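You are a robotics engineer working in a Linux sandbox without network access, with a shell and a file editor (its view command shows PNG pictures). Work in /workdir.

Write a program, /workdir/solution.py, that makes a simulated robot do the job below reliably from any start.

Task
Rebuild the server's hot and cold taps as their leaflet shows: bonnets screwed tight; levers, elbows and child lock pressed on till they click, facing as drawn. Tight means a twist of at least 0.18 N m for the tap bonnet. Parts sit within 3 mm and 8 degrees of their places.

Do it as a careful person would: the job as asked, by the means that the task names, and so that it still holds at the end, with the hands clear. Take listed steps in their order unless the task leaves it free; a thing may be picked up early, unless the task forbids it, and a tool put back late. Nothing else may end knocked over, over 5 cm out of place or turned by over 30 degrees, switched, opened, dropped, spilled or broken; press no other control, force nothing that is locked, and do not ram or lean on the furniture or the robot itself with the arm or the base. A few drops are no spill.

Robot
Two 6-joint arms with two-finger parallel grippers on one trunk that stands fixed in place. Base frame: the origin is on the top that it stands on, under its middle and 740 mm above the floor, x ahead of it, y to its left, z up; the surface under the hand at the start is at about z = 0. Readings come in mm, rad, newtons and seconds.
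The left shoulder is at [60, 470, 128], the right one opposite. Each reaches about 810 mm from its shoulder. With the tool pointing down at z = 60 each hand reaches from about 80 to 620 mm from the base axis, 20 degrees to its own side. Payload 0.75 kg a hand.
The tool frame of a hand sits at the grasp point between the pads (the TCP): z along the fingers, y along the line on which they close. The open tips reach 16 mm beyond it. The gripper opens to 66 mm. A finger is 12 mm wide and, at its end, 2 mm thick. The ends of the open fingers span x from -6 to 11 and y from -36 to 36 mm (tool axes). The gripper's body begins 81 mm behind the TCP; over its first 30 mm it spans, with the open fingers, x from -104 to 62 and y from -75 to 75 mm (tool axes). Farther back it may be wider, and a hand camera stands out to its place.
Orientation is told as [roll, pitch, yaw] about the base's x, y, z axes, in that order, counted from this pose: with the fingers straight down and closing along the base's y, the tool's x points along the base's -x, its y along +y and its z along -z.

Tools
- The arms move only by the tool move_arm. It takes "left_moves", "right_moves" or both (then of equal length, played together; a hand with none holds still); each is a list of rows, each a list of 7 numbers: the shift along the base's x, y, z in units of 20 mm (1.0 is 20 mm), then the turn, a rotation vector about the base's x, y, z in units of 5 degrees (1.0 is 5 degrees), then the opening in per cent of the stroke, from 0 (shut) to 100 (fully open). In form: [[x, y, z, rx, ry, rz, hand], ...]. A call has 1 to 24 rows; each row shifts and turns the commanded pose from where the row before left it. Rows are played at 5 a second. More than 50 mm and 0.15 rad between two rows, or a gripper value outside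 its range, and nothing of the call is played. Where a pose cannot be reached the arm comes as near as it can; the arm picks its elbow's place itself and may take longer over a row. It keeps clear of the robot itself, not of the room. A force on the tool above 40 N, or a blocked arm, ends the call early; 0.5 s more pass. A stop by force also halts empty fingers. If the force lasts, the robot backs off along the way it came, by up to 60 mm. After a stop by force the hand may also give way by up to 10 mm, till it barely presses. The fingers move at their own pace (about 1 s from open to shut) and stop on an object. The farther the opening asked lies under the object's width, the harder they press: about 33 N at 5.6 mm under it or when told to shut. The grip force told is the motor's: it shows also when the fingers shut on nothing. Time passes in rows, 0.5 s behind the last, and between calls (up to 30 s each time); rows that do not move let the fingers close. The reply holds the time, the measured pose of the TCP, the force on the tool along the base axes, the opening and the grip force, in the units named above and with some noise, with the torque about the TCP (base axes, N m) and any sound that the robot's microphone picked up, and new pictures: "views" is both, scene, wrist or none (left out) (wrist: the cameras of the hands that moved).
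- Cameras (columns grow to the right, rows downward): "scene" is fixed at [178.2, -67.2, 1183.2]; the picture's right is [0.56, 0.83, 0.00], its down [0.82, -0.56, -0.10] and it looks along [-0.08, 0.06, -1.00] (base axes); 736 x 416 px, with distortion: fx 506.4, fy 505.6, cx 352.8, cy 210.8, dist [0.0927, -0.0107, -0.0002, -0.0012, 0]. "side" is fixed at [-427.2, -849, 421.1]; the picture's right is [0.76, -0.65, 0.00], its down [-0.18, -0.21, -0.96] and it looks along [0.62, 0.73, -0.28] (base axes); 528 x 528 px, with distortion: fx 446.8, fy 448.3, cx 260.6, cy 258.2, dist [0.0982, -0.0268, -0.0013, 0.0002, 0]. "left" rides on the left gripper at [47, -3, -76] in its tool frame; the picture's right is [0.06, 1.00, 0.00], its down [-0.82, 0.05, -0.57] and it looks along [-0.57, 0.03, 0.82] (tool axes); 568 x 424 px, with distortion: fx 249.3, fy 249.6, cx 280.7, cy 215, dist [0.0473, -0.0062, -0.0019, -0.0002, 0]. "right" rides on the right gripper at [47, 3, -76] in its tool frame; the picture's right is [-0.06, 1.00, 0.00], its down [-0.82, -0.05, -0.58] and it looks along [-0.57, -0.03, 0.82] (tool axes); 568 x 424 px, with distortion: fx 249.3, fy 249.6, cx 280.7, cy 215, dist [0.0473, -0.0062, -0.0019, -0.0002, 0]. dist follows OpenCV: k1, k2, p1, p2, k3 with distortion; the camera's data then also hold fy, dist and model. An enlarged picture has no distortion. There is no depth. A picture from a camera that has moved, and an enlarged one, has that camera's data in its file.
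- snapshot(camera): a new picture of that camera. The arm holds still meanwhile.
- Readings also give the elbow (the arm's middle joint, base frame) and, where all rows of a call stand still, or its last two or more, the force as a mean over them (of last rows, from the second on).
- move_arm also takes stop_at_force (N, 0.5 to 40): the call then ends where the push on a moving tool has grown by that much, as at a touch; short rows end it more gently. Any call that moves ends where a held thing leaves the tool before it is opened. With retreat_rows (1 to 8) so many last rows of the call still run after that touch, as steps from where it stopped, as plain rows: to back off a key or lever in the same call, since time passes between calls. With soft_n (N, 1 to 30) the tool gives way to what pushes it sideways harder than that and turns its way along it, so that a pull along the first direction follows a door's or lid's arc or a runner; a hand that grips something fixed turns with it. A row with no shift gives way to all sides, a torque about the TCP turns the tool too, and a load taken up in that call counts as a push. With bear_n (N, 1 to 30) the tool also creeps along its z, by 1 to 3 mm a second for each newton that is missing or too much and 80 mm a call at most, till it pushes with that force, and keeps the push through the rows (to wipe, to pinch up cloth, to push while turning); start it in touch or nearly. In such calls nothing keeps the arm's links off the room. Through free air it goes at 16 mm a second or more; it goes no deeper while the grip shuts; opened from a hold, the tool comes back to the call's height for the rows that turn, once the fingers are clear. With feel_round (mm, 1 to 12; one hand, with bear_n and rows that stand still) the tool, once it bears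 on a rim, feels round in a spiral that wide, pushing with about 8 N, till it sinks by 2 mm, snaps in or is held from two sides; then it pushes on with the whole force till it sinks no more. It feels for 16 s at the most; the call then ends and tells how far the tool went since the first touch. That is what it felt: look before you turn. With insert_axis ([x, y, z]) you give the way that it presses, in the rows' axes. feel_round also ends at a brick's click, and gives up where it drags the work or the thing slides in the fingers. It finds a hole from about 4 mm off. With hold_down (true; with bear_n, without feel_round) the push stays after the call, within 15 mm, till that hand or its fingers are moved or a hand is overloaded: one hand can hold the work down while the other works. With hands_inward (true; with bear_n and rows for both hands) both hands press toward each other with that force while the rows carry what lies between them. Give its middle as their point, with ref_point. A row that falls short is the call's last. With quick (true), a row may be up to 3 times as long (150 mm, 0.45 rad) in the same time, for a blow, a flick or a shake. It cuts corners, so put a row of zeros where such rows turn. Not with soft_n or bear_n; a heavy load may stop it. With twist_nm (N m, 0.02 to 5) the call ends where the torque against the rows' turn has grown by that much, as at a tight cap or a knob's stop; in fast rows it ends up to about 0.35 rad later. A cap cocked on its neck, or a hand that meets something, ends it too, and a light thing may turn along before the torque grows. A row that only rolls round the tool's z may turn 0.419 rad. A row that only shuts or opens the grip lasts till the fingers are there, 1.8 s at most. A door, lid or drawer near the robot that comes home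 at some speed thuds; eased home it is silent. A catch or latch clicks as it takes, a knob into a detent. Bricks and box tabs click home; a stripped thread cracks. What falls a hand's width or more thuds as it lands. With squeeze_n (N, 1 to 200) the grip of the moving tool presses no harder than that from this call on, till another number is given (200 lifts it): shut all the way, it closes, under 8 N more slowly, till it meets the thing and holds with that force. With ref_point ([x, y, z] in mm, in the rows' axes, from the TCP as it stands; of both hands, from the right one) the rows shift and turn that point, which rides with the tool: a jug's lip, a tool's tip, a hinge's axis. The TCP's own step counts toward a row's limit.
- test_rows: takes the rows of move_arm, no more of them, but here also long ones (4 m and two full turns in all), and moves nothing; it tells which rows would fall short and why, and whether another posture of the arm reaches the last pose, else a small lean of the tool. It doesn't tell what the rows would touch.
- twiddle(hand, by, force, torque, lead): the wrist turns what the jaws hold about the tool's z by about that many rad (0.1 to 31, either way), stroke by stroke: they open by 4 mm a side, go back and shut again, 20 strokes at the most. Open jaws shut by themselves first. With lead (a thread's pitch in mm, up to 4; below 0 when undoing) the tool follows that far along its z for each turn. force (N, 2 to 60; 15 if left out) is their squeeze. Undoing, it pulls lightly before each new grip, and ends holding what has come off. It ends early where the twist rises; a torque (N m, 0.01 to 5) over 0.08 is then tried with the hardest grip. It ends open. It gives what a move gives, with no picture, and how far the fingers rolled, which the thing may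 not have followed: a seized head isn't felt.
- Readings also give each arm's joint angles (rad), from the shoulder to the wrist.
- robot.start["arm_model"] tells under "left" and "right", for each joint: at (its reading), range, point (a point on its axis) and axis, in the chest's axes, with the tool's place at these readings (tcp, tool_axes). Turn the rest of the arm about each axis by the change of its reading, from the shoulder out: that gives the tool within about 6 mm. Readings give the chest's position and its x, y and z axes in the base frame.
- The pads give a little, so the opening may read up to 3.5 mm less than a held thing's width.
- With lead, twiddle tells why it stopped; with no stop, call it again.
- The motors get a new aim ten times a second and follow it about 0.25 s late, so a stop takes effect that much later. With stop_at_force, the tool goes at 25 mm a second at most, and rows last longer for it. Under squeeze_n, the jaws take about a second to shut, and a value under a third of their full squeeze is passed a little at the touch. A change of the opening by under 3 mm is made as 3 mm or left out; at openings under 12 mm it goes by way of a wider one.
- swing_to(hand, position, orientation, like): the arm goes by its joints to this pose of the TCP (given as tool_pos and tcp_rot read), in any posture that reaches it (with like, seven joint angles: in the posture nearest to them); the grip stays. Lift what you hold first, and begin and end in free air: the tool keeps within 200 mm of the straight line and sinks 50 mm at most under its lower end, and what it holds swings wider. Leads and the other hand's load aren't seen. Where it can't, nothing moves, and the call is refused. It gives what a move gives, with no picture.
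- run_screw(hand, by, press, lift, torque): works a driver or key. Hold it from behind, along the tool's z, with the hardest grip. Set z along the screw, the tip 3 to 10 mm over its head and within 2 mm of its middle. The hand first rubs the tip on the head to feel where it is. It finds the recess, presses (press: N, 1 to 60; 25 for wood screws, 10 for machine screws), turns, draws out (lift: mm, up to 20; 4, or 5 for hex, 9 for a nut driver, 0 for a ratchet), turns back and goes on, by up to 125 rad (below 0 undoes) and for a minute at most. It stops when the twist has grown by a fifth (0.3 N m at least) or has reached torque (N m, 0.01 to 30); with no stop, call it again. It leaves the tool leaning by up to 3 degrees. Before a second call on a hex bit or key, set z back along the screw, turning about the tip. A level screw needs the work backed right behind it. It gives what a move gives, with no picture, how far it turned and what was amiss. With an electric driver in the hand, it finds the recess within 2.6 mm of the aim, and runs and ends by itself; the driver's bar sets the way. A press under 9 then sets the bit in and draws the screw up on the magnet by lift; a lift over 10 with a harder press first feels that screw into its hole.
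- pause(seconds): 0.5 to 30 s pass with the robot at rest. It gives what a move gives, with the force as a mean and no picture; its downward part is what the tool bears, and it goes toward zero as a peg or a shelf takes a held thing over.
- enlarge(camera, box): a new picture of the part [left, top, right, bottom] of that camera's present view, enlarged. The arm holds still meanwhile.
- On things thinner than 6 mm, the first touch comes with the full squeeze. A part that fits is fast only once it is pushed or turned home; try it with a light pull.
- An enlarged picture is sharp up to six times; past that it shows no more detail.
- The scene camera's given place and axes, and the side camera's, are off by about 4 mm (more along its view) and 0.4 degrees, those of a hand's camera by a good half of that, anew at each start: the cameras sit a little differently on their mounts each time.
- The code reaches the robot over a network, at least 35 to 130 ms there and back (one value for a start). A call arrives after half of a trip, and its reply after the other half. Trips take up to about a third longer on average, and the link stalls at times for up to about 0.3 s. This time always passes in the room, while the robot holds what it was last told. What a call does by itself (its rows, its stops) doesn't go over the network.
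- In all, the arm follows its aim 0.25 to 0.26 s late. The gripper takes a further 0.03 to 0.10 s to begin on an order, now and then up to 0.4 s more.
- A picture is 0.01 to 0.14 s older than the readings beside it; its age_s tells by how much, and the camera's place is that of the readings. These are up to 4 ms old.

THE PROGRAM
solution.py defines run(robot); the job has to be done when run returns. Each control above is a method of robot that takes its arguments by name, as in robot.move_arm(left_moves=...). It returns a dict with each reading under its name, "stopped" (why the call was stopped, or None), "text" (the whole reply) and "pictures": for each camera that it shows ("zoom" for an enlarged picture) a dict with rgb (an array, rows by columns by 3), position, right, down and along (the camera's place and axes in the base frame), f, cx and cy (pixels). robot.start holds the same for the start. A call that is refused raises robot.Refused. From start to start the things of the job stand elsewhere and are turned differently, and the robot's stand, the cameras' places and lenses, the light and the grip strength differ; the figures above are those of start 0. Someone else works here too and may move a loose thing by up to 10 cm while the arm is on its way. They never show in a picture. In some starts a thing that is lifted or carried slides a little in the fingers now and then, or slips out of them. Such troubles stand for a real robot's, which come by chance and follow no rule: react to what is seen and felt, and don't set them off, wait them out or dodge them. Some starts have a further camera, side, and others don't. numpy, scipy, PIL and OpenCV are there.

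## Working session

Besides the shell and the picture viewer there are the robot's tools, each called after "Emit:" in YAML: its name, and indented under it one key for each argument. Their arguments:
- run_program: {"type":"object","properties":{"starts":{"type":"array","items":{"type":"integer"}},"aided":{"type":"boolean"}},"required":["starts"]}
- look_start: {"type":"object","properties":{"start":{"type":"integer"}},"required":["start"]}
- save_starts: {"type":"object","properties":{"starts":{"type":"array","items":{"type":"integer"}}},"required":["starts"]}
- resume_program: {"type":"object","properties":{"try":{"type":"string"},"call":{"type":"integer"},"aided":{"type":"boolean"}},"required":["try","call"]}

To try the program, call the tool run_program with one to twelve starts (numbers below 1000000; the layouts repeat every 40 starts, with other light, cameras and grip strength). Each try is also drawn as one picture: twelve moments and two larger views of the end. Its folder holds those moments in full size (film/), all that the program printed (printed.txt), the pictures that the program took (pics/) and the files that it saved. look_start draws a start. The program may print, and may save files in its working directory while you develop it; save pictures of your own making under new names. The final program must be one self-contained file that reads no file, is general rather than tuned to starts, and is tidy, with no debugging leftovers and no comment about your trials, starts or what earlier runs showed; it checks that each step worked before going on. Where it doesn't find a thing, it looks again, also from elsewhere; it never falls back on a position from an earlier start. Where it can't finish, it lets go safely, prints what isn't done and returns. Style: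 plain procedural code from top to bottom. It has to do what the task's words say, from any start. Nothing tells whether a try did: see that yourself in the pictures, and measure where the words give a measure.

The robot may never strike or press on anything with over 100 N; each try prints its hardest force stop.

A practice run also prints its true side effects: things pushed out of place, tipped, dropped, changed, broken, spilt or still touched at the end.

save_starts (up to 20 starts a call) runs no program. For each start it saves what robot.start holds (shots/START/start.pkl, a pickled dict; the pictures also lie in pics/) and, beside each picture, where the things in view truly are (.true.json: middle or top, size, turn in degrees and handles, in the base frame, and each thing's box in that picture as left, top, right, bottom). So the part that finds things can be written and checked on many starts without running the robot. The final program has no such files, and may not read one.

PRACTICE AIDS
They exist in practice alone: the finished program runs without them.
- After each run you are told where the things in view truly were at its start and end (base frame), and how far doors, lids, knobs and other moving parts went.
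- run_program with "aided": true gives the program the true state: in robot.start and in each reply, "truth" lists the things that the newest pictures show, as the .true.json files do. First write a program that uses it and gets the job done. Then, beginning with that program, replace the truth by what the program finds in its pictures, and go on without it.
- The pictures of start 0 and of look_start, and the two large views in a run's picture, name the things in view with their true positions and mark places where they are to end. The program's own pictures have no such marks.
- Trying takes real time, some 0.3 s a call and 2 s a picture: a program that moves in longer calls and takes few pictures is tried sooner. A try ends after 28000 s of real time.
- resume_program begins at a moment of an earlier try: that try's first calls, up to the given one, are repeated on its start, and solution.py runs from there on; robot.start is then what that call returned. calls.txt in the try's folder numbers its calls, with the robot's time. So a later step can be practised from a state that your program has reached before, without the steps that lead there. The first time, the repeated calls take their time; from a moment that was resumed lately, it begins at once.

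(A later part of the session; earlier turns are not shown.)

```bash
cd /workdir && cat src/a_geometry.py src/b_models.py
```

```text
"""Rebuilds the server's hot and cold taps as their leaflet shows.

Things are located by fitting their outlines to the edges in pictures. The tap unit itself
serves to calibrate both arms. Lengths are in mm; a pose is a 4 x 4 matrix in the base frame.
"""
from types import SimpleNamespace as Record

import cv2
import numpy as np
from scipy.optimize import least_squares
from scipy.spatial.transform import Rotation

inv = np.linalg.inv
norm = np.linalg.norm


# ---------------------------------------------------------------------------------- geometry

def unit(v):
    v = np.asarray(v, float)
    return v / np.maximum(norm(v, axis=-1, keepdims=True), 1e-12)


def pose_of(axes, place):
    pose = np.zeros(np.shape(axes)[:-2] + (4, 4))
    pose[..., :3, :3], pose[..., :3, 3], pose[..., 3, 3] = axes, place, 1
    return pose


def frame(place=(0, 0, 0), degrees=(0, 0, 0)):
    """The pose at a place, turned by a rotation vector in degrees."""
    return pose_of(Rotation.from_rotvec(np.radians(degrees)).as_matrix(), place)


def motion(six):
    """The pose for a shift and a rotation vector in rad."""
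    return pose_of(Rotation.from_rotvec(six[..., 3:]).as_matrix(), six[..., :3])


def six_of(pose):
    turn = Rotation.from_matrix(pose[..., :3, :3]).as_rotvec()
    return np.concatenate([pose[..., :3, 3], turn], -1)


def apply(pose, points):
    return np.asarray(points, float) @ pose[:3, :3].T + pose[:3, 3]


def lifted(pose, height):
    return frame((0, 0, height)) @ pose


def angle_between(a, b):
    return np.degrees(np.arccos(np.clip(np.sum(unit(a) * unit(b), -1), -1, 1)))


def heading(v):
    return np.degrees(np.arctan2(v[1], v[0]))


# ------------------------------------------------------------------------------------ shapes
# A shape is a list of pieces: turned bodies, boxes and drawn lines.

def turned(profile, rings=(), bore=(), at=np.eye(4)):
    """A body about z. Profile, visible rings and bore are lists of (height, radius)."""
    profile = np.array(profile, float)
    low, high, radius = profile[0, 0], profile[-1, 0], profile[:, 1].max()
    return Record(form="turned", at=at, profile=profile, rings=rings, bore=np.array(bore, float),
                  middle=np.array([0, 0, (low + high) / 2]),
                  half=np.array([radius, radius, (high - low) / 2]))


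def box(half, at, rounding=0.0):
    return Record(form="box", at=at, middle=np.zeros(3), half=np.array(half, float),
                  rounding=rounding)


def drawn(points):
    return Record(form="drawn", at=np.eye(4), points=np.array(points, float))


def placed(shape, pose):
    return [Record(**{**vars(piece), "at": pose @ piece.at}) for piece in shape]


def solid(shape):
    return [piece for piece in shape if piece.form != "drawn"]


def middle_of(shape):
    corners = np.vstack([apply(p.at, p.middle + p.half * np.array([[1], [-1]]))
                         for p in solid(shape)])
    return (corners.min(0) + corners.max(0)) / 2


def hull_points(piece):
    """Points whose convex hull is the piece, with some more along its length."""
    if piece.form == "box":
        steps = np.linspace(-1, 1, 4)
        return apply(piece.at, piece.half * np.stack(np.meshgrid(*[steps] * 3), -1).reshape(-1, 3))
    z = np.r_[piece.profile[:, 0], np.linspace(*piece.profile[[0, -1], 0], 5)][:, None]
    r, a = np.interp(z, *piece.profile.T), np.radians(np.arange(0, 360, 15))
    return apply(piece.at, np.stack([r * np.cos(a), r * np.sin(a), z + 0 * a], -1).reshape(-1, 3))


def heights_of(shape, pose):
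    z = apply(pose, np.vstack([hull_points(piece) for piece in solid(shape)]))[:, 2]
    return z.min(), z.max()


def inner_points(shape):
    points = []
    for piece in solid(shape):
        steps = np.stack(np.meshgrid(*[np.linspace(-0.85, 0.85, 6)] * 3), -1).reshape(-1, 3)
        grid = apply(piece.at, piece.middle + piece.half * steps)
        points.append(grid[encloses(piece, grid)])
    return np.vstack(points)


def round_about(point, radius):
    return point + radius * np.vstack([np.eye(3), -np.eye(3)])


def encloses(piece, points, skin=0.15):
    p = apply(inv(piece.at), points)
    if piece.form == "box":
        return distance_to(piece, points) < -skin
    z, r = p[..., 2], np.hypot(p[..., 0], p[..., 1])
    wall = np.minimum(np.interp(z - skin, *piece.profile.T), np.interp(z + skin, *piece.profile.T))
    inside = (np.abs(z - piece.middle[2]) < piece.half[2] - skin) & (r < wall - skin)
    return inside & (r > np.interp(z, *piece.bore.T) + skin) if len(piece.bore) else inside


def distance_to(piece, points):
    """Signed distance to a box, or to the cylinder round a turned body."""
    p = np.abs(apply(inv(piece.at), points) - piece.middle)
    if piece.form == "box":
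        d = p - (piece.half - piece.rounding)
        return norm(np.maximum(d, 0), axis=-1) + np.minimum(d.max(-1), 0) - piece.rounding
    side, end = np.hypot(p[..., 0], p[..., 1]) - piece.half[0], p[..., 2] - piece.half[2]
    outside = np.hypot(np.maximum(side, 0), np.maximum(end, 0))
    return outside + np.minimum(np.maximum(side, end), 0)


def along_line(a, b, step):
    count = max(1, int(norm(b - a) / step))
    share = (np.arange(count) + 0.5)[:, None] / count
    return a + (b - a) * share, np.tile(unit(b - a), (count, 1))


def edges_of(piece, eye, step):
    """Points and directions along the edges that a piece shows to an eye."""
    eye = apply(inv(piece.at), eye)
    found = [(np.zeros((0, 3)), np.zeros((0, 3)))]
    if piece.form == "drawn":
        found += [along_line(a, b, step) for a, b in zip(piece.points, piece.points[1:])]
    elif piece.form == "turned":
        for z, r in piece.rings:
            a = np.linspace(0, 2 * np.pi, max(10, int(2 * np.pi * r / step)), endpoint=False)
            c, s = np.cos(a), np.sin(a)
            found.append((np.c_[r * c, r * s, z + 0 * a], np.c_[-s, c, 0 * a]))
        for (z0, r0), (z1, r1) in zip(piece.profile, piece.profile[1:]):
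            cosine = (r0 + (r1 - r0) * (eye[2] - z0) / (z1 - z0)) / max(norm(eye[:2]), 1e-6)
            if z1 - z0 > 1.2 and abs(cosine) < 1:
                for a in np.arctan2(eye[1], eye[0]) + np.arccos(cosine) * np.array([1, -1]):
                    out = np.array([np.cos(a), np.sin(a), 0])
                    found.append(along_line(out * r0 + [0, 0, z0], out * r1 + [0, 0, z1], step))
    else:
        core = np.diag(piece.half - piece.rounding)
        for i in range(3):
            for a, b in ((1, 1), (1, -1), (-1, 1), (-1, -1)):
                u, v = a * core[(i + 1) % 3], b * core[(i + 2) % 3]
                out = unit(np.cross(core[i], u + v - eye))
                out *= np.sign(out @ (unit(u) + unit(v)))
                if piece.rounding == 0 or min(out @ u, out @ v) >= 0:
                    middle = u + v + piece.rounding * out
                    found.append(along_line(middle - core[i], middle + core[i], step))
    points, directions = (np.vstack(x) for x in zip(*found))
    return apply(piece.at, points), directions @ piece.at[:3, :3].T


def hidden_by(shape, points, eye):
    rays = unit(eye - points)
    hidden = np.zeros(len(points), bool)
    for piece in solid(shape):
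        to_middle = apply(piece.at, piece.middle) - points
        nearest = np.sum(to_middle * rays, 1)
        chord = np.sqrt(np.maximum(piece.half @ piece.half - np.sum(to_middle ** 2, 1)
                                   + nearest ** 2, 0))
        ask = ~hidden & (chord > 0) & (nearest + chord > 0.4)
        first, last = np.maximum(nearest - chord, 0.4)[ask], (nearest + chord)[ask]
        steps = first[:, None] + (last - first)[:, None] * np.linspace(0, 1, 30) ** 1.5
        samples = points[ask, None] + rays[ask, None] * steps[..., None]
        hidden[ask] = encloses(piece, samples).any(1)
    return hidden


# -------------------------------------------------------------------------------- the things
# The tap unit's frame lies on the top between the taps, with x toward the manifold and y toward
# the hot tap. A part's frame lies in the middle of its underside, turned as when it is fitted.

HOT, COLD = 1, -1
TAP_Y, POST_X, RIM_Z, MANIFOLD_Z = 48.0, 62.0, 82.0, 63.9
PEDESTAL = np.array([48.0, 0, 18])
COIL_PITCH = 2.9


def tap_unit():
    shape = [box((19.9, 84.85, 29.95), frame((59.9, 0, 33.95)), 5.5),
             box((64.3, 114.3, 2), frame((28.3, 0, 2)), 0.5)]
    for side in (HOT, COLD):
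        y = side * TAP_Y
        label = [(45.7, 3.8), (58, 3.8), (58, 34.2), (45.7, 34.2), (45.7, 3.8)]
        shape += [
            turned([(21.5, 5.84), (34.5, 7.6), (44, 15.17), (62.1, 15.17)],
                   [(21.5, 5.84), (44, 15.17)], [(49.9, -1), (50, 10.27)], frame((0, y, 0))),
            turned([(62.15, 19.12), (65.05, 19.12)], [(62.15, 19.12), (65.05, 19.12)],
                   [(0, 10.27)], frame((0, y, 0))),
            turned([(65.05, 13.82), (81.2, 13.82), (RIM_Z, 13)], [(80.6, 10.27)],
                   [(80.6, 10.27), (RIM_Z, 11.5)], frame((0, y, 0))),
            turned([(MANIFOLD_Z, 5.08), (74.3, 5.08)], [(MANIFOLD_Z, 5.08)], (),
                   frame((POST_X, y, 0))),
            turned([(13, 7.6), (40, 7.6)], [(40, 7.6)], (), frame((0, y, 50.75), (0, 90, 0))),
            drawn([(a, side * b, MANIFOLD_Z) for a, b in label])]
        shape += [turned([(4, 4.44), (5, 4.44)], [(5, 4.44)], (), frame((x, side * 104.25, 0)))
                  for x in (-26.35, 82.7)]
    return shape


def lever_shape(with_peg):
    shape = [turned([(0, 11), (18.8, 11)], [(0, 11), (18.8, 11)]),
             box((12, 8.95, 5.25), frame((-21, 0, 5.2)), 1.4),
             box((11.8, 12.9, 5.35), frame((-40.05, 0, 5.15)), 3.6)]
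    return shape + [turned([(18.8, 3), (24.8, 3), (25.8, 2)], [(25.8, 2)])] * with_peg


def elbow_shape():
    outlet = frame((0, 0, 20.5), (0, 90, 0))
    return [turned([(0.35, 8.95), (25, 8.95), (28, 5.9)], [(0.35, 8.95), (14, 8.95), (28, 5.9)],
                   [(14, 6), (14.1, -1)]),
            turned([(7, 6.2), (28.5, 6.2)], [(28.5, 6.2)], (), outlet),
            turned([(19.85, 8.9), (22, 8.9)], [(19.85, 8.9), (22, 8.9)], (), outlet)]


UNIT = tap_unit()
UNIT_MIDDLE = frame((30, 0, 50))

SHAPES = {
    "cup": [turned([(0, 8.4), (1.55, 9.93), (19.5, 9.93), (20, 9.5)],
                   [(1.55, 9.93), (6.15, 9.93), (19.5, 9.93), (20, 4.8), (18.45, 3.26)],
                   [(5.9, -1), (6, 3.26), (18.45, 3.26), (20, 4.8)])],
    "stem": [turned([(0, 3), (14.1, 3)], [(0, 3)]),
             turned([(14.1, 7), (16.7, 7)], [(14.1, 7), (16.7, 7)]),
             turned([(16.7, 3), (50.8, 3), (52, 1.8)], [(52, 1.8)])],
    "spring": [turned([(0.7, 6.5), (15, 6.5)], [(0.7, 6.5), (15, 6.5), (15, 5.05)], [(0, 5.05)])],
    "ring": [turned([(0.5, 18.4), (4.6, 18.4)], [(0.5, 18.4), (4.6, 18.4), (4.5, 14.05), (0.5, 14.05)],
                    [(0, 14.05)])],
    "bonnet": [turned([(0.4, 18.7), (19.5, 18.7), (19.6, 18.5), (22.4, 18.5)],
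                      [(0.4, 18.7), (22.3, 18.5), (22.4, 4.05), (0.4, 14.8)],
                      [(19, 14.5), (19.1, 4.05)])],
    "elbow": elbow_shape(),
    "red lever": lever_shape(True),
    "blue lever": lever_shape(False),
    "block": [box((75, 28, 4), frame((0, 0, 4))),
              turned([(8, 16), (18, 16)], [(8, 16), (18, 16)], (), frame((48, 0, 0))),
              turned([(8, 3.5), (16, 3.5)], [(16, 3.5)]),
              turned([(8, 8.5), (18, 8.5)], [(8, 8.5), (18, 8.5), (18, 3.5)], (), frame((-48, 0, 0)))],
    "leaflet": [box((1, 210, 152), frame((76, 0, 132), (0, 30, 0)))],
    "lock": [turned([(0.1, 9), (11.6, 9), (13.6, 7)], [(0.1, 9), (11.6, 9), (13.6, 7), (0, 4.3)],
                    [(8.5, 3.3), (8.6, -1)])],
}

# The edge of a finger near its tip as the hand's camera sees it; y counts from the pad.
FINGER_EDGE = np.array([(13.35, 13.05, -9.35), (8.42, 1.65, 15.97), (8.72, 0, 15.06),
                        (-1.09, -0.1, 14.85), (-10.05, 2.43, -9.35)])
# Cuts through a finger: z, least and greatest x, inner and outer y.
FINGER_CUTS = np.array([(15.5, -1.1, 8.6, 0, 2), (-9.35, -10.05, 13.35, 2.4, 13.05),
                        (-35, -22.5, 22, 4.8, 23), (-50, -30, 30, 6, 28), (-78, -22, 22, 8, 28)])


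def finger_points(points, width):
    return [(points + [0, width / 2, 0]) * [1, side, 1] for side in (1, -1)]


def hand_balls(width):
    """Balls (x, y, z, radius, margin) in the tool frame that cover the hand."""
    balls = []
    for z in (14.6, 12, 8.5, 4, -2, -9, -18, -30, -45, -64):
        low, high, inner, outer = (np.interp(-z, -FINGER_CUTS[:, 0], c) for c in FINGER_CUTS.T[1:])
        r = (outer - inner) / 2
        for x in np.linspace(low + r, high - r, 3):
            balls += [(x, side * (width / 2 + inner + r), z, r, (15 - z) / 25) for side in (1, -1)]
    balls += [(x, y, -90, 14, 4) for x in (-12, 12) for y in np.linspace(-64, 64, 8)]
    balls += [(x, y, z, 16, 5) for x, z in ((-92, -110), (-71, -123)) for y in (-8, 8)]
    balls += [(51, 0, -82, 12, 4), (33, 0, -84, 8, 4), (-45, 0, -122, 16, 5), (-8, 0, -115, 28, 5),
              (0, 0, -150, 32, 6), (0, 0, -195, 42, 8)]
    return np.array(balls)


PINCH, TIP = np.array([3.7, 0, 14.0]), np.array([3.7, 0, 16.0])
UPRIGHT, LYING, INVERTED = (0, 0, 0), (0, 90, 0), (180, 0, 0)
ANY_HUE = (-180, 540)


def hold(point, width, turns=range(0, 360, 15), axis=(0, 0, 1)):
    """Frames in a part, with y along the line on which the fingers close, and its width there."""
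    return Record(frames=[frame(point, np.multiply(axis, turn)) for turn in turns], width=width)


def kind(sides, colour, rests, holds, seat, mouth, let_go, squeeze, **more):
    """colour: the range of its lightness, chroma and hue.
    rests: the ways it can rest on a top, as turns about its x, y and z; the usual ones lead.
    seat, mouth, let_go: its underside's height when home, at the first touch and when released.
    clear: the height from which it has to come straight down.
    stir, lead: the circling and the offset toward the camera with which it is put in.
    top: the height on it where it is pressed home, and the fingers' opening for that.
    """
    usual = dict(usual=1, x=0.0, round=True, soft=False, clear=mouth, stir=0.6, lead=0.0, top=None)
    return Record(sides=sides, colour=np.array(colour), rests=rests, holds=holds, seat=seat,
                  mouth=mouth, let_go=let_go, squeeze=squeeze, **{**usual, **more})


def lever_kind(side, colour, tilt):
    return kind([side], colour, [UPRIGHT, (180, -tilt, 0), (90, 0, -2.5), (-90, 0, 2.5)],
                [hold((0, 0, 9), 22, (0, 180, -15, 15, 165, 195)),
                 hold((-18, 0, 5.2), 10.5, (90, -90), (1, 0, 0))],
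                95, 108.2, 99, 15, round=False, top=(18.8, 13))


# In the leaflet's order.
KINDS = {
    "cup": kind([HOT, COLD], [(15, 101), (12, 150), (160, 215)], [UPRIGHT, LYING, INVERTED],
                [hold((0, 0, 15), 19.8)], 50, RIM_Z, 73, 5, soft=True, stir=1.2, lead=0.7),
    "stem": kind([HOT, COLD], [(0, 72), (0, 19), ANY_HUE], [UPRIGHT, (0, 96.7, 0)],
                 [hold((0, 0, 32), 6), hold((0, 0, 45), 6)], 56, 70, 60, 10, clear=RIM_Z),
    "spring": kind([HOT, COLD], [(0, 101), (0, 24), ANY_HUE], [UPRIGHT, LYING],
                   [hold((0, 0, 9.5), 12.6)], 72.7, 108, 90, 8, usual=2),
    "ring": kind([HOT, COLD], [(0, 55), (0, 15), ANY_HUE], [UPRIGHT],
                 [hold((0, 0, -4.5), 35.35), hold((0, 0, 2.9), 36.2)], 66, RIM_Z, 76, 200, clear=108),
    "bonnet": kind([HOT, COLD], [(55, 101), (0, 21), ANY_HUE], [UPRIGHT, LYING, INVERTED],
                   [hold((0, 0, 12), 37)], 71, 88, 78, 12, clear=108),
    "elbow": kind([HOT, COLD], [(15, 90), (46, 150), (39, 68)],
                  [(90, 0, -5.3), (-90, 0, 5.3), UPRIGHT],
                  [hold((0, 0, 15), 18, (0, 180)), hold((9.9, 0, 20.35), 37.8, (90, 270)),
                   hold((0, 0, 14), 28, (90, -90), (1, 0, 0))],
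                  64, 76, 67, 6, usual=2, x=POST_X, round=False, soft=True, top=(28, 0)),
    "red lever": lever_kind(HOT, [(15, 95), (22, 150), (5, 43)], 18),
    "blue lever": lever_kind(COLD, [(10, 101), (11, 150), (240, 305)], 12.5),
    "lock": kind([HOT], [(45, 101), (14, 150), (88, 120)], [UPRIGHT, LYING, INVERTED],
                 [hold((0, 0, 6.5), 18)], 114, 121, 117, 12, top=(13.6, 0)),
}
```

```bash
cd /workdir && cat src/c_vision.py src/d_arms.py src/e_room.py
```

```text
# ---------------------------------------------------------------------------------- pictures

def camera_pose(picture):
    u, _, v = np.linalg.svd(np.array([picture["right"], picture["down"], picture["along"]]).T)
    return pose_of(u @ v, picture["position"])


def make_view(picture, pose=None):
    """An undistorted picture in Lab colours, with its camera and a mask of what to ignore."""
    rgb, f = picture["rgb"], picture["f"]
    centre = np.array([picture["cx"], picture["cy"]])
    mask = np.zeros(rgb.shape[:2], np.uint8)
    if "dist" in picture:
        given = np.array([[f, 0, centre[0]], [0, picture.get("fy", f), centre[1]], [0, 0, 1]])
        square = np.array([[f, 0, centre[0]], [0, f, centre[1]], [0, 0, 1]])
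        x, y = cv2.initUndistortRectifyMap(given, np.array(picture["dist"], float), None, square,
                                           rgb.shape[1::-1], cv2.CV_32FC1)
        rgb = cv2.remap(rgb, x, y, cv2.INTER_LINEAR, None, cv2.BORDER_REPLICATE)
        mask = cv2.remap(mask, x, y, cv2.INTER_NEAREST, None, cv2.BORDER_CONSTANT, 1)
    smooth = cv2.GaussianBlur(rgb.astype(np.float32) / 255, (0, 0), 0.8)
    return Record(rgb=rgb, lab=cv2.cvtColor(smooth, cv2.COLOR_RGB2Lab), f=f, centre=centre,
                  pose=camera_pose(picture) if pose is None else pose, size=rgb.shape[1::-1],
                  mask=mask, responses={})


def pixels(view, points):
    p = apply(inv(view.pose), points)
    return p[..., :2] / np.maximum(p[..., 2:], 1.0) * view.f + view.centre


def on_plane(view, pixel, height):
    """Where the ray through a pixel meets a level plane."""
    ray = view.pose[:3, :3] @ np.r_[(np.asarray(pixel) - view.centre) / view.f, 1]
    return view.pose[:3, 3] + ray * (height - view.pose[2, 3]) / min(ray[2], -1e-3)


def in_sight(view, points):
    u = pixels(view, points)
    seen = (u > 3).all(1) & (u < np.array(view.size) - 4).all(1)
    seen[seen] = view.mask[u[seen, 1].astype(int), u[seen, 0].astype(int)] == 0
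    return seen


def mask_out(view, points, margin):
    """Ignores the convex hull of some points, widened by a margin in pixels."""
    hull = cv2.convexHull(np.clip(pixels(view, points), -9000, 9000).astype(np.int32))
    cv2.fillConvexPoly(view.mask, hull, 1)
    cv2.polylines(view.mask, [hull], True, 1, 2 * int(np.ceil(margin)) + 1)


def outline(view, shape, pose, step, screens=()):
    """The visible edge points of a shape and their directions, in the shape's frame."""
    eye = apply(inv(pose), view.pose[:3, 3])
    points, directions = (np.vstack(x) for x in zip(*(edges_of(p, eye, step) for p in shape)))
    seen = in_sight(view, apply(pose, points))
    seen[seen] = ~hidden_by(shape + placed(screens, inv(pose)), points[seen], eye)
    return points[seen], directions[seen]


def pixel_normals(view, pose, points, directions):
    u = pixels(view, apply(pose, points))
    t = unit(pixels(view, apply(pose, points + 0.05 * directions)) - u)
    return u, np.c_[-t[:, 1], t[:, 0]]


def nearest_edges(view, u, normals, width):
    """For each pixel the offset along its normal to the likeliest edge, and a weight."""
    pitch = max(0.5, width / 5)
    offsets = np.arange(-16, 17) * pitch
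    image = view.lab if pitch < 1.3 else cv2.GaussianBlur(view.lab, (0, 0), 0.6 * pitch)
    profile = 0
    for aside in (-1.5, 0, 1.5):
        start = u + aside * np.c_[normals[:, 1], -normals[:, 0]]
        at = (start[:, None] + offsets[:, None] * normals[:, None]).astype(np.float32)
        profile += cv2.remap(image, at, None, cv2.INTER_LINEAR, None, cv2.BORDER_REPLICATE) / 3
    slope = norm(profile[:, 2:] - profile[:, :-2], axis=2) / (2 * min(pitch, 1.3))
    before, here, after, offsets = slope[:, :-2], slope[:, 1:-1], slope[:, 2:], offsets[2:-2]
    score = (here >= before) * (here >= after) * np.minimum(here, 12)
    score = score * np.exp(-0.5 * (offsets / (1.5 * width)) ** 2)
    best = np.arange(len(u)), score.argmax(1)
    a, b, c = before[best], here[best], after[best]
    fine = np.clip(0.5 * (a - c) / np.minimum(a - 2 * b + c, -1e-6), -0.5, 0.5)
    return offsets[best[1]] + pitch * fine, (score[best] > 0) * b ** 2 / (b ** 2 + 1.5 ** 2)


def fit(view, shape, pose, about, spread, start=None, widths=(6, 4, 2.5, 1.5, 1, 1), step=1.0,
        screens=()):
    """Moves a shape from its expected pose till its outline lies on the picture's edges.

    The spread (3 x mm, 3 x degrees) tells how well that pose is known, along and round the axes
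    of the frame `about`. The quality is the share of the outline that found an edge.
    """
    local = inv(about) @ pose
    shape = placed(shape, local)
    now = about if start is None else start @ inv(local)
    prior = np.diag(np.r_[spread[:3], np.radians(spread[3:])] ** -2.0)
    for i, width in enumerate(widths):
        if i % 2 == 0 or i == len(widths) - 1:
            points, directions = outline(view, shape, now, step, screens)
        if len(points) < 8:
            return Record(pose=pose, quality=0.0, count=0, covariance=inv(prior))
        u, normals = pixel_normals(view, now, points, directions)
        offset, weight = nearest_edges(view, u, normals, width)
        seen_from = inv(view.pose) @ now
        p = apply(seen_from, points)
        pull = np.c_[normals, -np.sum(normals * p[:, :2], 1) / p[:, 2]] * view.f / p[:, 2:]
        pull = pull @ seen_from[:3, :3]
        jacobian = np.c_[pull, np.cross(points, pull)]
        so_far, x = six_of(inv(about) @ now), np.zeros(6)
        for scale in (width, width, width / 2, width / 2, width / 2):
            w = weight / (1 + ((offset - jacobian @ x) / scale) ** 2) ** 2 / (2 * width ** 2)
            information = jacobian.T @ (jacobian * w[:, None]) + prior
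            x = np.linalg.solve(information, jacobian.T @ (w * offset) - prior @ so_far)
        now = now @ motion(x)
    quality = float(np.mean(weight * np.exp(-0.5 * (offset - jacobian @ x) ** 2)))
    return Record(pose=now @ local, quality=quality, count=len(points),
                  covariance=inv(information))


def edge_responses(view, shrink):
    """How much each pixel of the shrunk picture looks like an edge, for eight directions."""
    if shrink not in view.responses:
        image = cv2.resize(view.lab, None, fx=1 / shrink, fy=1 / shrink,
                           interpolation=cv2.INTER_AREA)
        gx, gy = cv2.Sobel(image, -1, 1, 0) / 8, cv2.Sobel(image, -1, 0, 1) / 8
        xx, xy, yy = (gx * gx).sum(2), (gx * gy).sum(2), (gy * gy).sum(2)
        layers = []
        for a in np.arange(8) * np.pi / 8:
            c, s = float(np.cos(a)), float(np.sin(a))
            energy = np.maximum(c * c * xx + 2 * c * s * xy + s * s * yy, 0)
            r = (energy / (xx + yy + 1e-6)) ** 4 * energy / (energy + 9)
            layers.append(cv2.GaussianBlur(r, (0, 0), 0.9) - 0.7 * cv2.GaussianBlur(r, (0, 0), 5))
        view.responses[shrink] = np.array(layers)
    return view.responses[shrink]


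def best_shift(view, shape, pose, reach, shrink, step, screens=()):
    """Slides an outline over the picture by up to `reach` pixels: best score and its shift."""
    points, directions = outline(view, shape, pose, step, screens)
    if len(points) < 8:
        return 0.0, np.zeros(2)
    u, normals = pixel_normals(view, pose, points, directions)
    n = int(reach / shrink) + 1
    padded = np.pad(edge_responses(view, shrink), ((0, 0), (n, n + 1), (n, n + 1)))
    layer = np.round(np.arctan2(normals[:, 1], normals[:, 0]) / np.pi * 8).astype(int) % 8
    corner = np.round((u + 0.5) / shrink - 0.5).astype(int)
    score = sum(padded[k, y:y + 2 * n + 1, x:x + 2 * n + 1] for k, (x, y) in zip(layer, corner))
    y, x = np.unravel_index(score.argmax(), score.shape)
    return float(score.max()) / (len(points) + 10), shrink * np.array([x - n, y - n], float)


def swung(view, pose, point, shift):
    """A pose turned about the camera so that a point of it moves by some pixels."""
    eye = view.pose[:3, 3]
    ray = view.pose[:3, :3] @ np.r_[(pixels(view, point) + shift - view.centre) / view.f, 1]
    turn = np.degrees(np.cross(unit(point - eye), unit(ray)))
    return frame(eye, turn) @ frame(-eye) @ pose


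def slid(view, pose, point, shift):
    """A pose shifted level so that a point of it moves by some pixels."""
    return frame(on_plane(view, pixels(view, point) + shift, point[2]) - point) @ pose



def scale_at(view, point):
    """Pixels to the mm."""
    return view.f / max(apply(inv(view.pose), point)[2], 30.0)


def locate(view, shape, poses, reach, grain, spread, screens=(), keep=2):
    """The best fit of a shape within some reach of any of some poses; grain is the search's step."""
    centre, trials = middle_of(shape), []
    for pose in poses:
        middle = apply(pose, centre)
        scale = scale_at(view, middle)
        shrink = int(np.clip(round(grain * scale), 1, 6))
        score, shift = best_shift(view, shape, pose, reach * scale, shrink, 1.5 * grain, screens)
        trials.append((score, slid(view, pose, middle, shift), shrink))
    trials.sort(key=lambda trial: -trial[0])
    fits = [fit(view, shape, pose, frame(apply(pose, centre)), spread, None,
                np.maximum(shrink * np.array([2, 1.5, 1, 0.6, 0, 0]), 1), grain, screens)
            for _, pose, shrink in trials[:keep]]
    return max(fits, key=lambda found: found.quality)

# -------------------------------------------------------------------------------------- arms
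# Joint angles q are the true ones, counted alike for both arms; a reading is q - offsets.

HANDS = ("left", "right")
FINGERS_DOWN = np.diag([-1.0, 1.0, -1.0])
LOWEST = np.array([-2.4, -1.6, 0.3, -2.3, 0.3, -2.9])
HIGHEST = np.array([2.4, 1.17, 2.85, 2.3, 2.12, 2.9])
FRICTION = np.array([2.2, 3.5, 7.0, 1.5, 2.5, 2.0]) / 1000
STROKE = 66.0


def read_pose(reply, hand):
    axes = Rotation.from_euler("xyz", reply[hand + "_tcp_rot"]).as_matrix() @ FINGERS_DOWN
    return pose_of(axes, reply[hand + "_tool_pos"])


def arm_links(arm, q):
    """The tool's pose, the elbow and the wrist for one or many sets of joint angles."""
    swing, rise = q[..., 0], q[..., 1] + arm.bend
    elbow = arm.shoulder + arm.upper * np.stack(
        [np.cos(swing) * np.sin(rise), np.sin(swing) * np.sin(rise), np.cos(rise)], -1)
    forearm = Rotation.from_euler("ZY", np.stack([swing, q[..., 1] + q[..., 2] - np.pi / 2], -1))
    wrist = elbow + arm.fore * forearm.apply([1, 0, 0])
    axes = (forearm * Rotation.from_euler("XYX", q[..., 3:])).as_matrix()
    axes = axes[..., [2, 1, 0]] * [-1, 1, 1]
    return pose_of(axes, wrist + arm.tool * axes[..., 2]), elbow, wrist


def tool_pose(arm, q):
    return arm_links(arm, q)[0]


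def joints_for(arm, pose):
    """Joint angles for one or many poses; too far a pose gets the arm stretched straight."""
    wrist = pose[..., :3, 3] - arm.tool * pose[..., :3, 2] - arm.shoulder
    far = norm(wrist, axis=-1)
    upper, fore = arm.upper, arm.fore
    at_shoulder = np.arccos(np.clip((far ** 2 + upper ** 2 - fore ** 2) / (2 * far * upper), -1, 1))
    at_elbow = np.arccos(np.clip((upper ** 2 + fore ** 2 - far ** 2) / (2 * upper * fore), -1, 1))
    swing = np.arctan2(wrist[..., 1], wrist[..., 0])
    shoulder = np.arccos(wrist[..., 2] / far) - at_shoulder - arm.bend
    elbow = np.pi - at_elbow + arm.bend
    forearm = Rotation.from_euler("ZY", np.stack([swing, shoulder + elbow - np.pi / 2], -1))
    hand = Rotation.from_matrix((pose[..., :3, :3] * [-1, 1, 1])[..., [2, 1, 0]])
    return np.concatenate([np.stack([swing, shoulder, elbow], -1),
                           (forearm.inv() * hand).as_euler("XYX")], -1)


def in_range(arm, q):
    q = q - arm.offsets
    return ((q > LOWEST) & (q < HIGHEST)).all(-1)


def make_arm(start, hand):
    model = start["arm_model"][hand]
    shoulder, elbow, wrist = np.array(model["point"])[[1, 3, 5]]
    upper = elbow - shoulder
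    out = np.cross(model["axis"][1], [0, 0, 1])
    picture = start["pictures"][hand]
    read = read_pose(start, hand)
    arm = Record(hand=hand, side=np.sign(shoulder[1]),
                 shoulder=shoulder + np.round(start["chest position"]), upper=norm(upper),
                 bend=np.arctan2(upper @ out, upper[2]) - model["at"][1],
                 fore=norm(wrist - elbow), tool=norm(model["tcp"] - wrist),
                 offsets=np.zeros(6), given_mount=inv(read) @ camera_pose(picture),
                 lens=make_view(picture), order=read, order_known=False, opening=STROKE,
                 lag=np.zeros(6))
    arm.mount = arm.given_mount
    return arm


def take_readings(job, reply):
    job.reply = reply
    for arm in job.arms:
        arm.q = joints_for(arm, read_pose(reply, arm.hand)) + arm.offsets
        arm.pose = tool_pose(arm, arm.q)
        arm.width = reply[arm.hand + "_width"]
    return reply


def drag(arm, q):
    """How far the joints' orders lie beyond them: a part for weight, and a part for friction."""
    pose, _, wrist = arm_links(arm, q)
    wrist, tool = (norm(p[..., :2] - arm.shoulder[:2], axis=-1) for p in (wrist, pose[..., :3, 3]))
    weight, friction = np.zeros(np.shape(q)), np.zeros(np.shape(q)) + FRICTION
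    weight[..., 1] = 0.001 - 2.45e-5 * (wrist + tool)
    weight[..., 2] = -0.0045 - 6e-5 * (tool - wrist)
    friction[..., 1] += 1.6e-5 * (wrist + tool)
    return weight + arm.lag, friction


def orders_for(arm, path):
    """Joint orders that lead along a path although each joint sticks within a band of friction."""
    orders, rest, sense = [], arm.q, np.zeros(6)
    for q, weight, friction in zip(path, *drag(arm, np.array(path))):
        moves = np.abs(q - rest) > 7e-4
        sense = np.where(moves, np.sign(q - rest), sense)
        rest = np.where(moves, q, rest)
        orders.append(q - arm.offsets + weight + sense * friction)
    return np.array(orders), sense


def play(job, arm, poses, **options):
    """Orders a run of poses, one a row. Tells whether it was played to its end."""
    rows, last = [], arm.order
    for pose in poses:
        shift = pose[:3, 3] - last[:3, 3]
        turn = Rotation.from_matrix(pose[:3, :3] @ last[:3, :3].T).as_rotvec()
        count = int(max(norm(shift) / 48, norm(turn) / 0.145)) + 1
        row = np.r_[shift / 20 / count, np.degrees(turn) / 5 / count, arm.opening / STROKE * 100]
        rows += [[float(x) for x in row]] * count
        last = pose
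    for first in range(0, len(rows), 24):
        reply = job.robot.move_arm(**{arm.hand + "_moves": rows[first:first + 24]}, **options)
        take_readings(job, reply)
        job.clicks += "snap" in reply["text"]
        if reply["stopped"] or "out of reach" in reply["text"]:
            arm.order, arm.order_known = resting_order(arm), False
            if "commanded pose is now the measured one" in reply["text"]:
                arm.order = read_pose(reply, arm.hand)
            return False
    arm.order = last
    return True


def resting_order(arm):
    return tool_pose(arm, arm.q - arm.offsets + drag(arm, arm.q)[0])


def renew_order(job, arm):
    """After a stop the ordered pose is known only roughly. In free air, this sets it anew."""
    order = resting_order(arm)
    angles = Rotation.from_matrix(order[:3, :3] @ FINGERS_DOWN).as_euler("xyz")
    try:
        take_readings(job, job.robot.swing_to(
            hand=arm.hand, position=order[:3, 3].tolist(), orientation=angles.tolist(),
            like=job.reply[arm.hand + "_joint angles"]))
        arm.order, arm.order_known = order, True
    except job.robot.Refused:
        pass


def follow(job, arm, path, free=True, **options):
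    """Moves through a list of joint angles, one a row."""
    orders, sense = orders_for(arm, path)
    done = play(job, arm, tool_pose(arm, orders), **options)
    if done and free:
        arm.lag = np.clip(arm.lag + 0.35 * np.abs(sense) * (path[-1] - arm.q), -0.03, 0.03)
    return done


def straight(start, goal, step, degrees=7.0):
    """Poses along the straight line, without its start."""
    shift = goal[:3, 3] - start[:3, 3]
    turn = Rotation.from_matrix(goal[:3, :3] @ start[:3, :3].T).as_rotvec()
    count = int(max(norm(shift) / step, np.degrees(norm(turn)) / degrees)) + 1
    share = np.arange(1, count + 1)[:, None] / count
    return pose_of(Rotation.from_rotvec(turn * share).as_matrix() @ start[:3, :3],
                   start[:3, 3] + shift * share)


def glide(job, arm, goal, step=15.0, **options):
    """Moves the tool straight to a pose."""
    return follow(job, arm, joints_for(arm, straight(arm.pose, goal, step)), **options)


def set_grip(job, arm, opening, **options):
    arm.opening = float(np.clip(opening, 0, STROKE))
    return play(job, arm, [resting_order(arm)], **options)


def hand_view(job, arm, points=None, most=4.0):
    """A picture from the hand's camera, enlarged as far as still shows some points."""
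    lens = arm.lens
    lens.pose = arm.pose @ arm.mount
    u = np.array([(0, 0), lens.size]) if points is None else pixels(lens, points)
    view = make_view(take_picture(job, arm.hand, lens, u, most), lens.pose)
    for cuts in (FINGER_CUTS[:2], FINGER_CUTS[1:3], FINGER_CUTS[2:4]):
        corners = np.array([(c[i], c[j], c[0]) for c in cuts for i in (1, 2) for j in (3, 4)])
        for finger in finger_points(corners, arm.width):
            mask_out(view, apply(arm.pose, finger), 2 + view.f / (150 if cuts[0, 0] > 0 else 50))
    return view


def take_picture(job, camera, lens, u, most):
    """The part of a camera's view that holds the pixels u."""
    size = np.array(lens.size, float)
    low, high = np.clip(u.min(0), 0, size), np.clip(u.max(0), 0, size)
    share = max(((high - low) / size).max(), 1 / most)
    if share > 0.9:
        return job.robot.snapshot(camera=camera)["pictures"][camera]
    corner = np.clip((low + high - share * size) / 2, 0, size - share * size)
    window = [int(round(x)) for x in np.r_[corner, corner + share * size]]
    return job.robot.enlarge(camera=camera, box=window)["pictures"]["zoom"]


# ---------------------------------------------------------------------------- keeping clear

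def robot_body(job):
    pieces = [turned([(0, 48), (62, 48)]), turned([(62, 38), (105, 38)]),
              turned([(0, 22), (700, 22)], at=frame((0, 0, 95), (0, -20, 0)))]
    for arm in job.arms:
        foot = frame(arm.shoulder * [1, 1, 0])
        pieces += placed([turned([(0, 103), (22, 103)]), turned([(22, 68), (165, 68)]),
                          box((60, 60, 28), frame((-125, 0, 28)))], foot)
    return pieces


def obstacles(job, without=()):
    """Pieces that the arms keep clear of, each with its margin."""
    found = [(piece, 8.0) for piece in robot_body(job)]
    if job.unit is not None:
        found += [(piece, 0.5) for piece in placed(UNIT, job.unit) if piece.form != "drawn"]
    for thing in job.things:
        if not any(thing is other for other in without):
            found += [(piece, thing.doubt) for piece in placed(SHAPES[thing.kind], thing.pose)]
    return found


def clearance(job, arm, q, width, without=(), load=()):
    """The least room round hand, forearm and load, less the margins, for rows of joint angles."""
    poses, elbow, wrist = arm_links(arm, q)
    balls = np.vstack([hand_balls(width)] + list(load))
    centres = np.einsum("nij,mj->nmi", poses[:, :3, :3], balls[:, :3]) + poses[:, None, :3, 3]
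    share = np.linspace(0.15, 1, 6)[:, None]
    centres = np.concatenate([centres, wrist[:, None] + (elbow - wrist)[:, None] * share], 1)
    radii = np.r_[balls[:, 3] + balls[:, 4], np.full(6, 48.0)]
    room = (centres[..., 2] - radii).min(1) - 0.5
    room = np.minimum(np.minimum(room, 10 * room), 30.0)
    low, high = centres.min(0), centres.max(0)
    for piece, margin in obstacles(job, without):
        middle = apply(piece.at, piece.middle)
        near = norm(np.clip(middle, low, high) - middle, axis=1) < norm(piece.half) + radii + 20
        if near.any():
            gaps = distance_to(piece, centres[:, near]) - radii[near] - margin
            room = np.minimum(room, gaps.min(1))
    return room


def joint_line(arm, a, b, step=40.0, angle=0.125):
    """Rows that lead from one set of joint angles to another."""
    poses = tool_pose(arm, np.linspace(a, b, 9))
    length = norm(np.diff(poses[:, :3, 3], axis=0), axis=1).max() * 8
    turn = norm(six_of(inv(poses[:-1]) @ poses[1:])[:, 3:], axis=1).max() * 8
    return np.linspace(a, b, int(max(length / step, turn / angle)) + 2)[1:]


def raised(arm, q, height):
    """A posture with the tool over its present place, or drawn back, at least at some height."""
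    pose = tool_pose(arm, q)
    if pose[2, 3] >= height:
        return q
    inward = unit((arm.shoulder - pose[:3, 3]) * [1, 1, 0])
    for back in np.arange(0, 200, 5.0):
        higher = joints_for(arm, frame(inward * back + [0, 0, height - pose[2, 3]]) @ pose)
        if higher[2] > min(q[2] - 0.05, 0.5):
            break
    return np.clip(higher, LOWEST + arm.offsets, HIGHEST + arm.offsets)


def drawn_in(arm, swing):
    """The posture in which an arm waits, high and near its shoulder."""
    return np.array([swing, -0.42, 1.8, 0, 1.76, 0])


def travel(job, arm, goal, opening=None, load=()):
    """Goes to some joint angles over whatever stands in the way, and arrives moving down."""
    width = arm.width if opening is None else opening
    if not arm.order_known:
        renew_order(job, arm)
    ends = clearance(job, arm, np.array([arm.q, goal]), width, (), load)
    lowest = max(arm.pose[2, 3], tool_pose(arm, goal)[2, 3]) + 15
    best = None
    for height, inward in [(lowest, 0), (110, 0), (150, 0), (190, 0), (250, 0), (330, 0),
                           (190, 1), (330, 1)]:
        corners = [raised(arm, q, max(height, lowest)) for q in (arm.q, goal)]
        if inward:
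            corners[1:1] = [drawn_in(arm, arm.q[0]), drawn_in(arm, goal[0])]
        corners = [arm.q] + corners + [goal]
        legs = [joint_line(arm, a, b, 12.0) for a, b in zip(corners, corners[1:])]
        rooms = [clearance(job, arm, leg, width, (), load).min() for leg in legs]
        spare = min(rooms[0] - min(ends[0] - 2, 0), rooms[-1] - min(ends[1] - 2, 0),
                    min(rooms[1:-1]) - 14)
        if best is None or spare > best[0]:
            best = spare, corners
        if spare >= 0:
            break
    corners = best[1]
    path = [joint_line(arm, a, b) for a, b in zip(corners[:-2], corners[1:-1])
            if np.abs(a - b).max() > 1e-3]
    arm.opening = arm.opening if opening is None else opening
    return follow(job, arm, np.vstack(path + [joint_line(arm, corners[-2], goal, 20.0)]))


def park(job, arm):
    goal = drawn_in(arm, 0.3 * arm.side)
    if np.abs(arm.q - goal).max() > 0.1:
        travel(job, arm, goal)


def take_turn(job, arm):
    """Only one arm works at a time."""
    for other in job.arms:
        if other is not arm:
            park(job, other)
```

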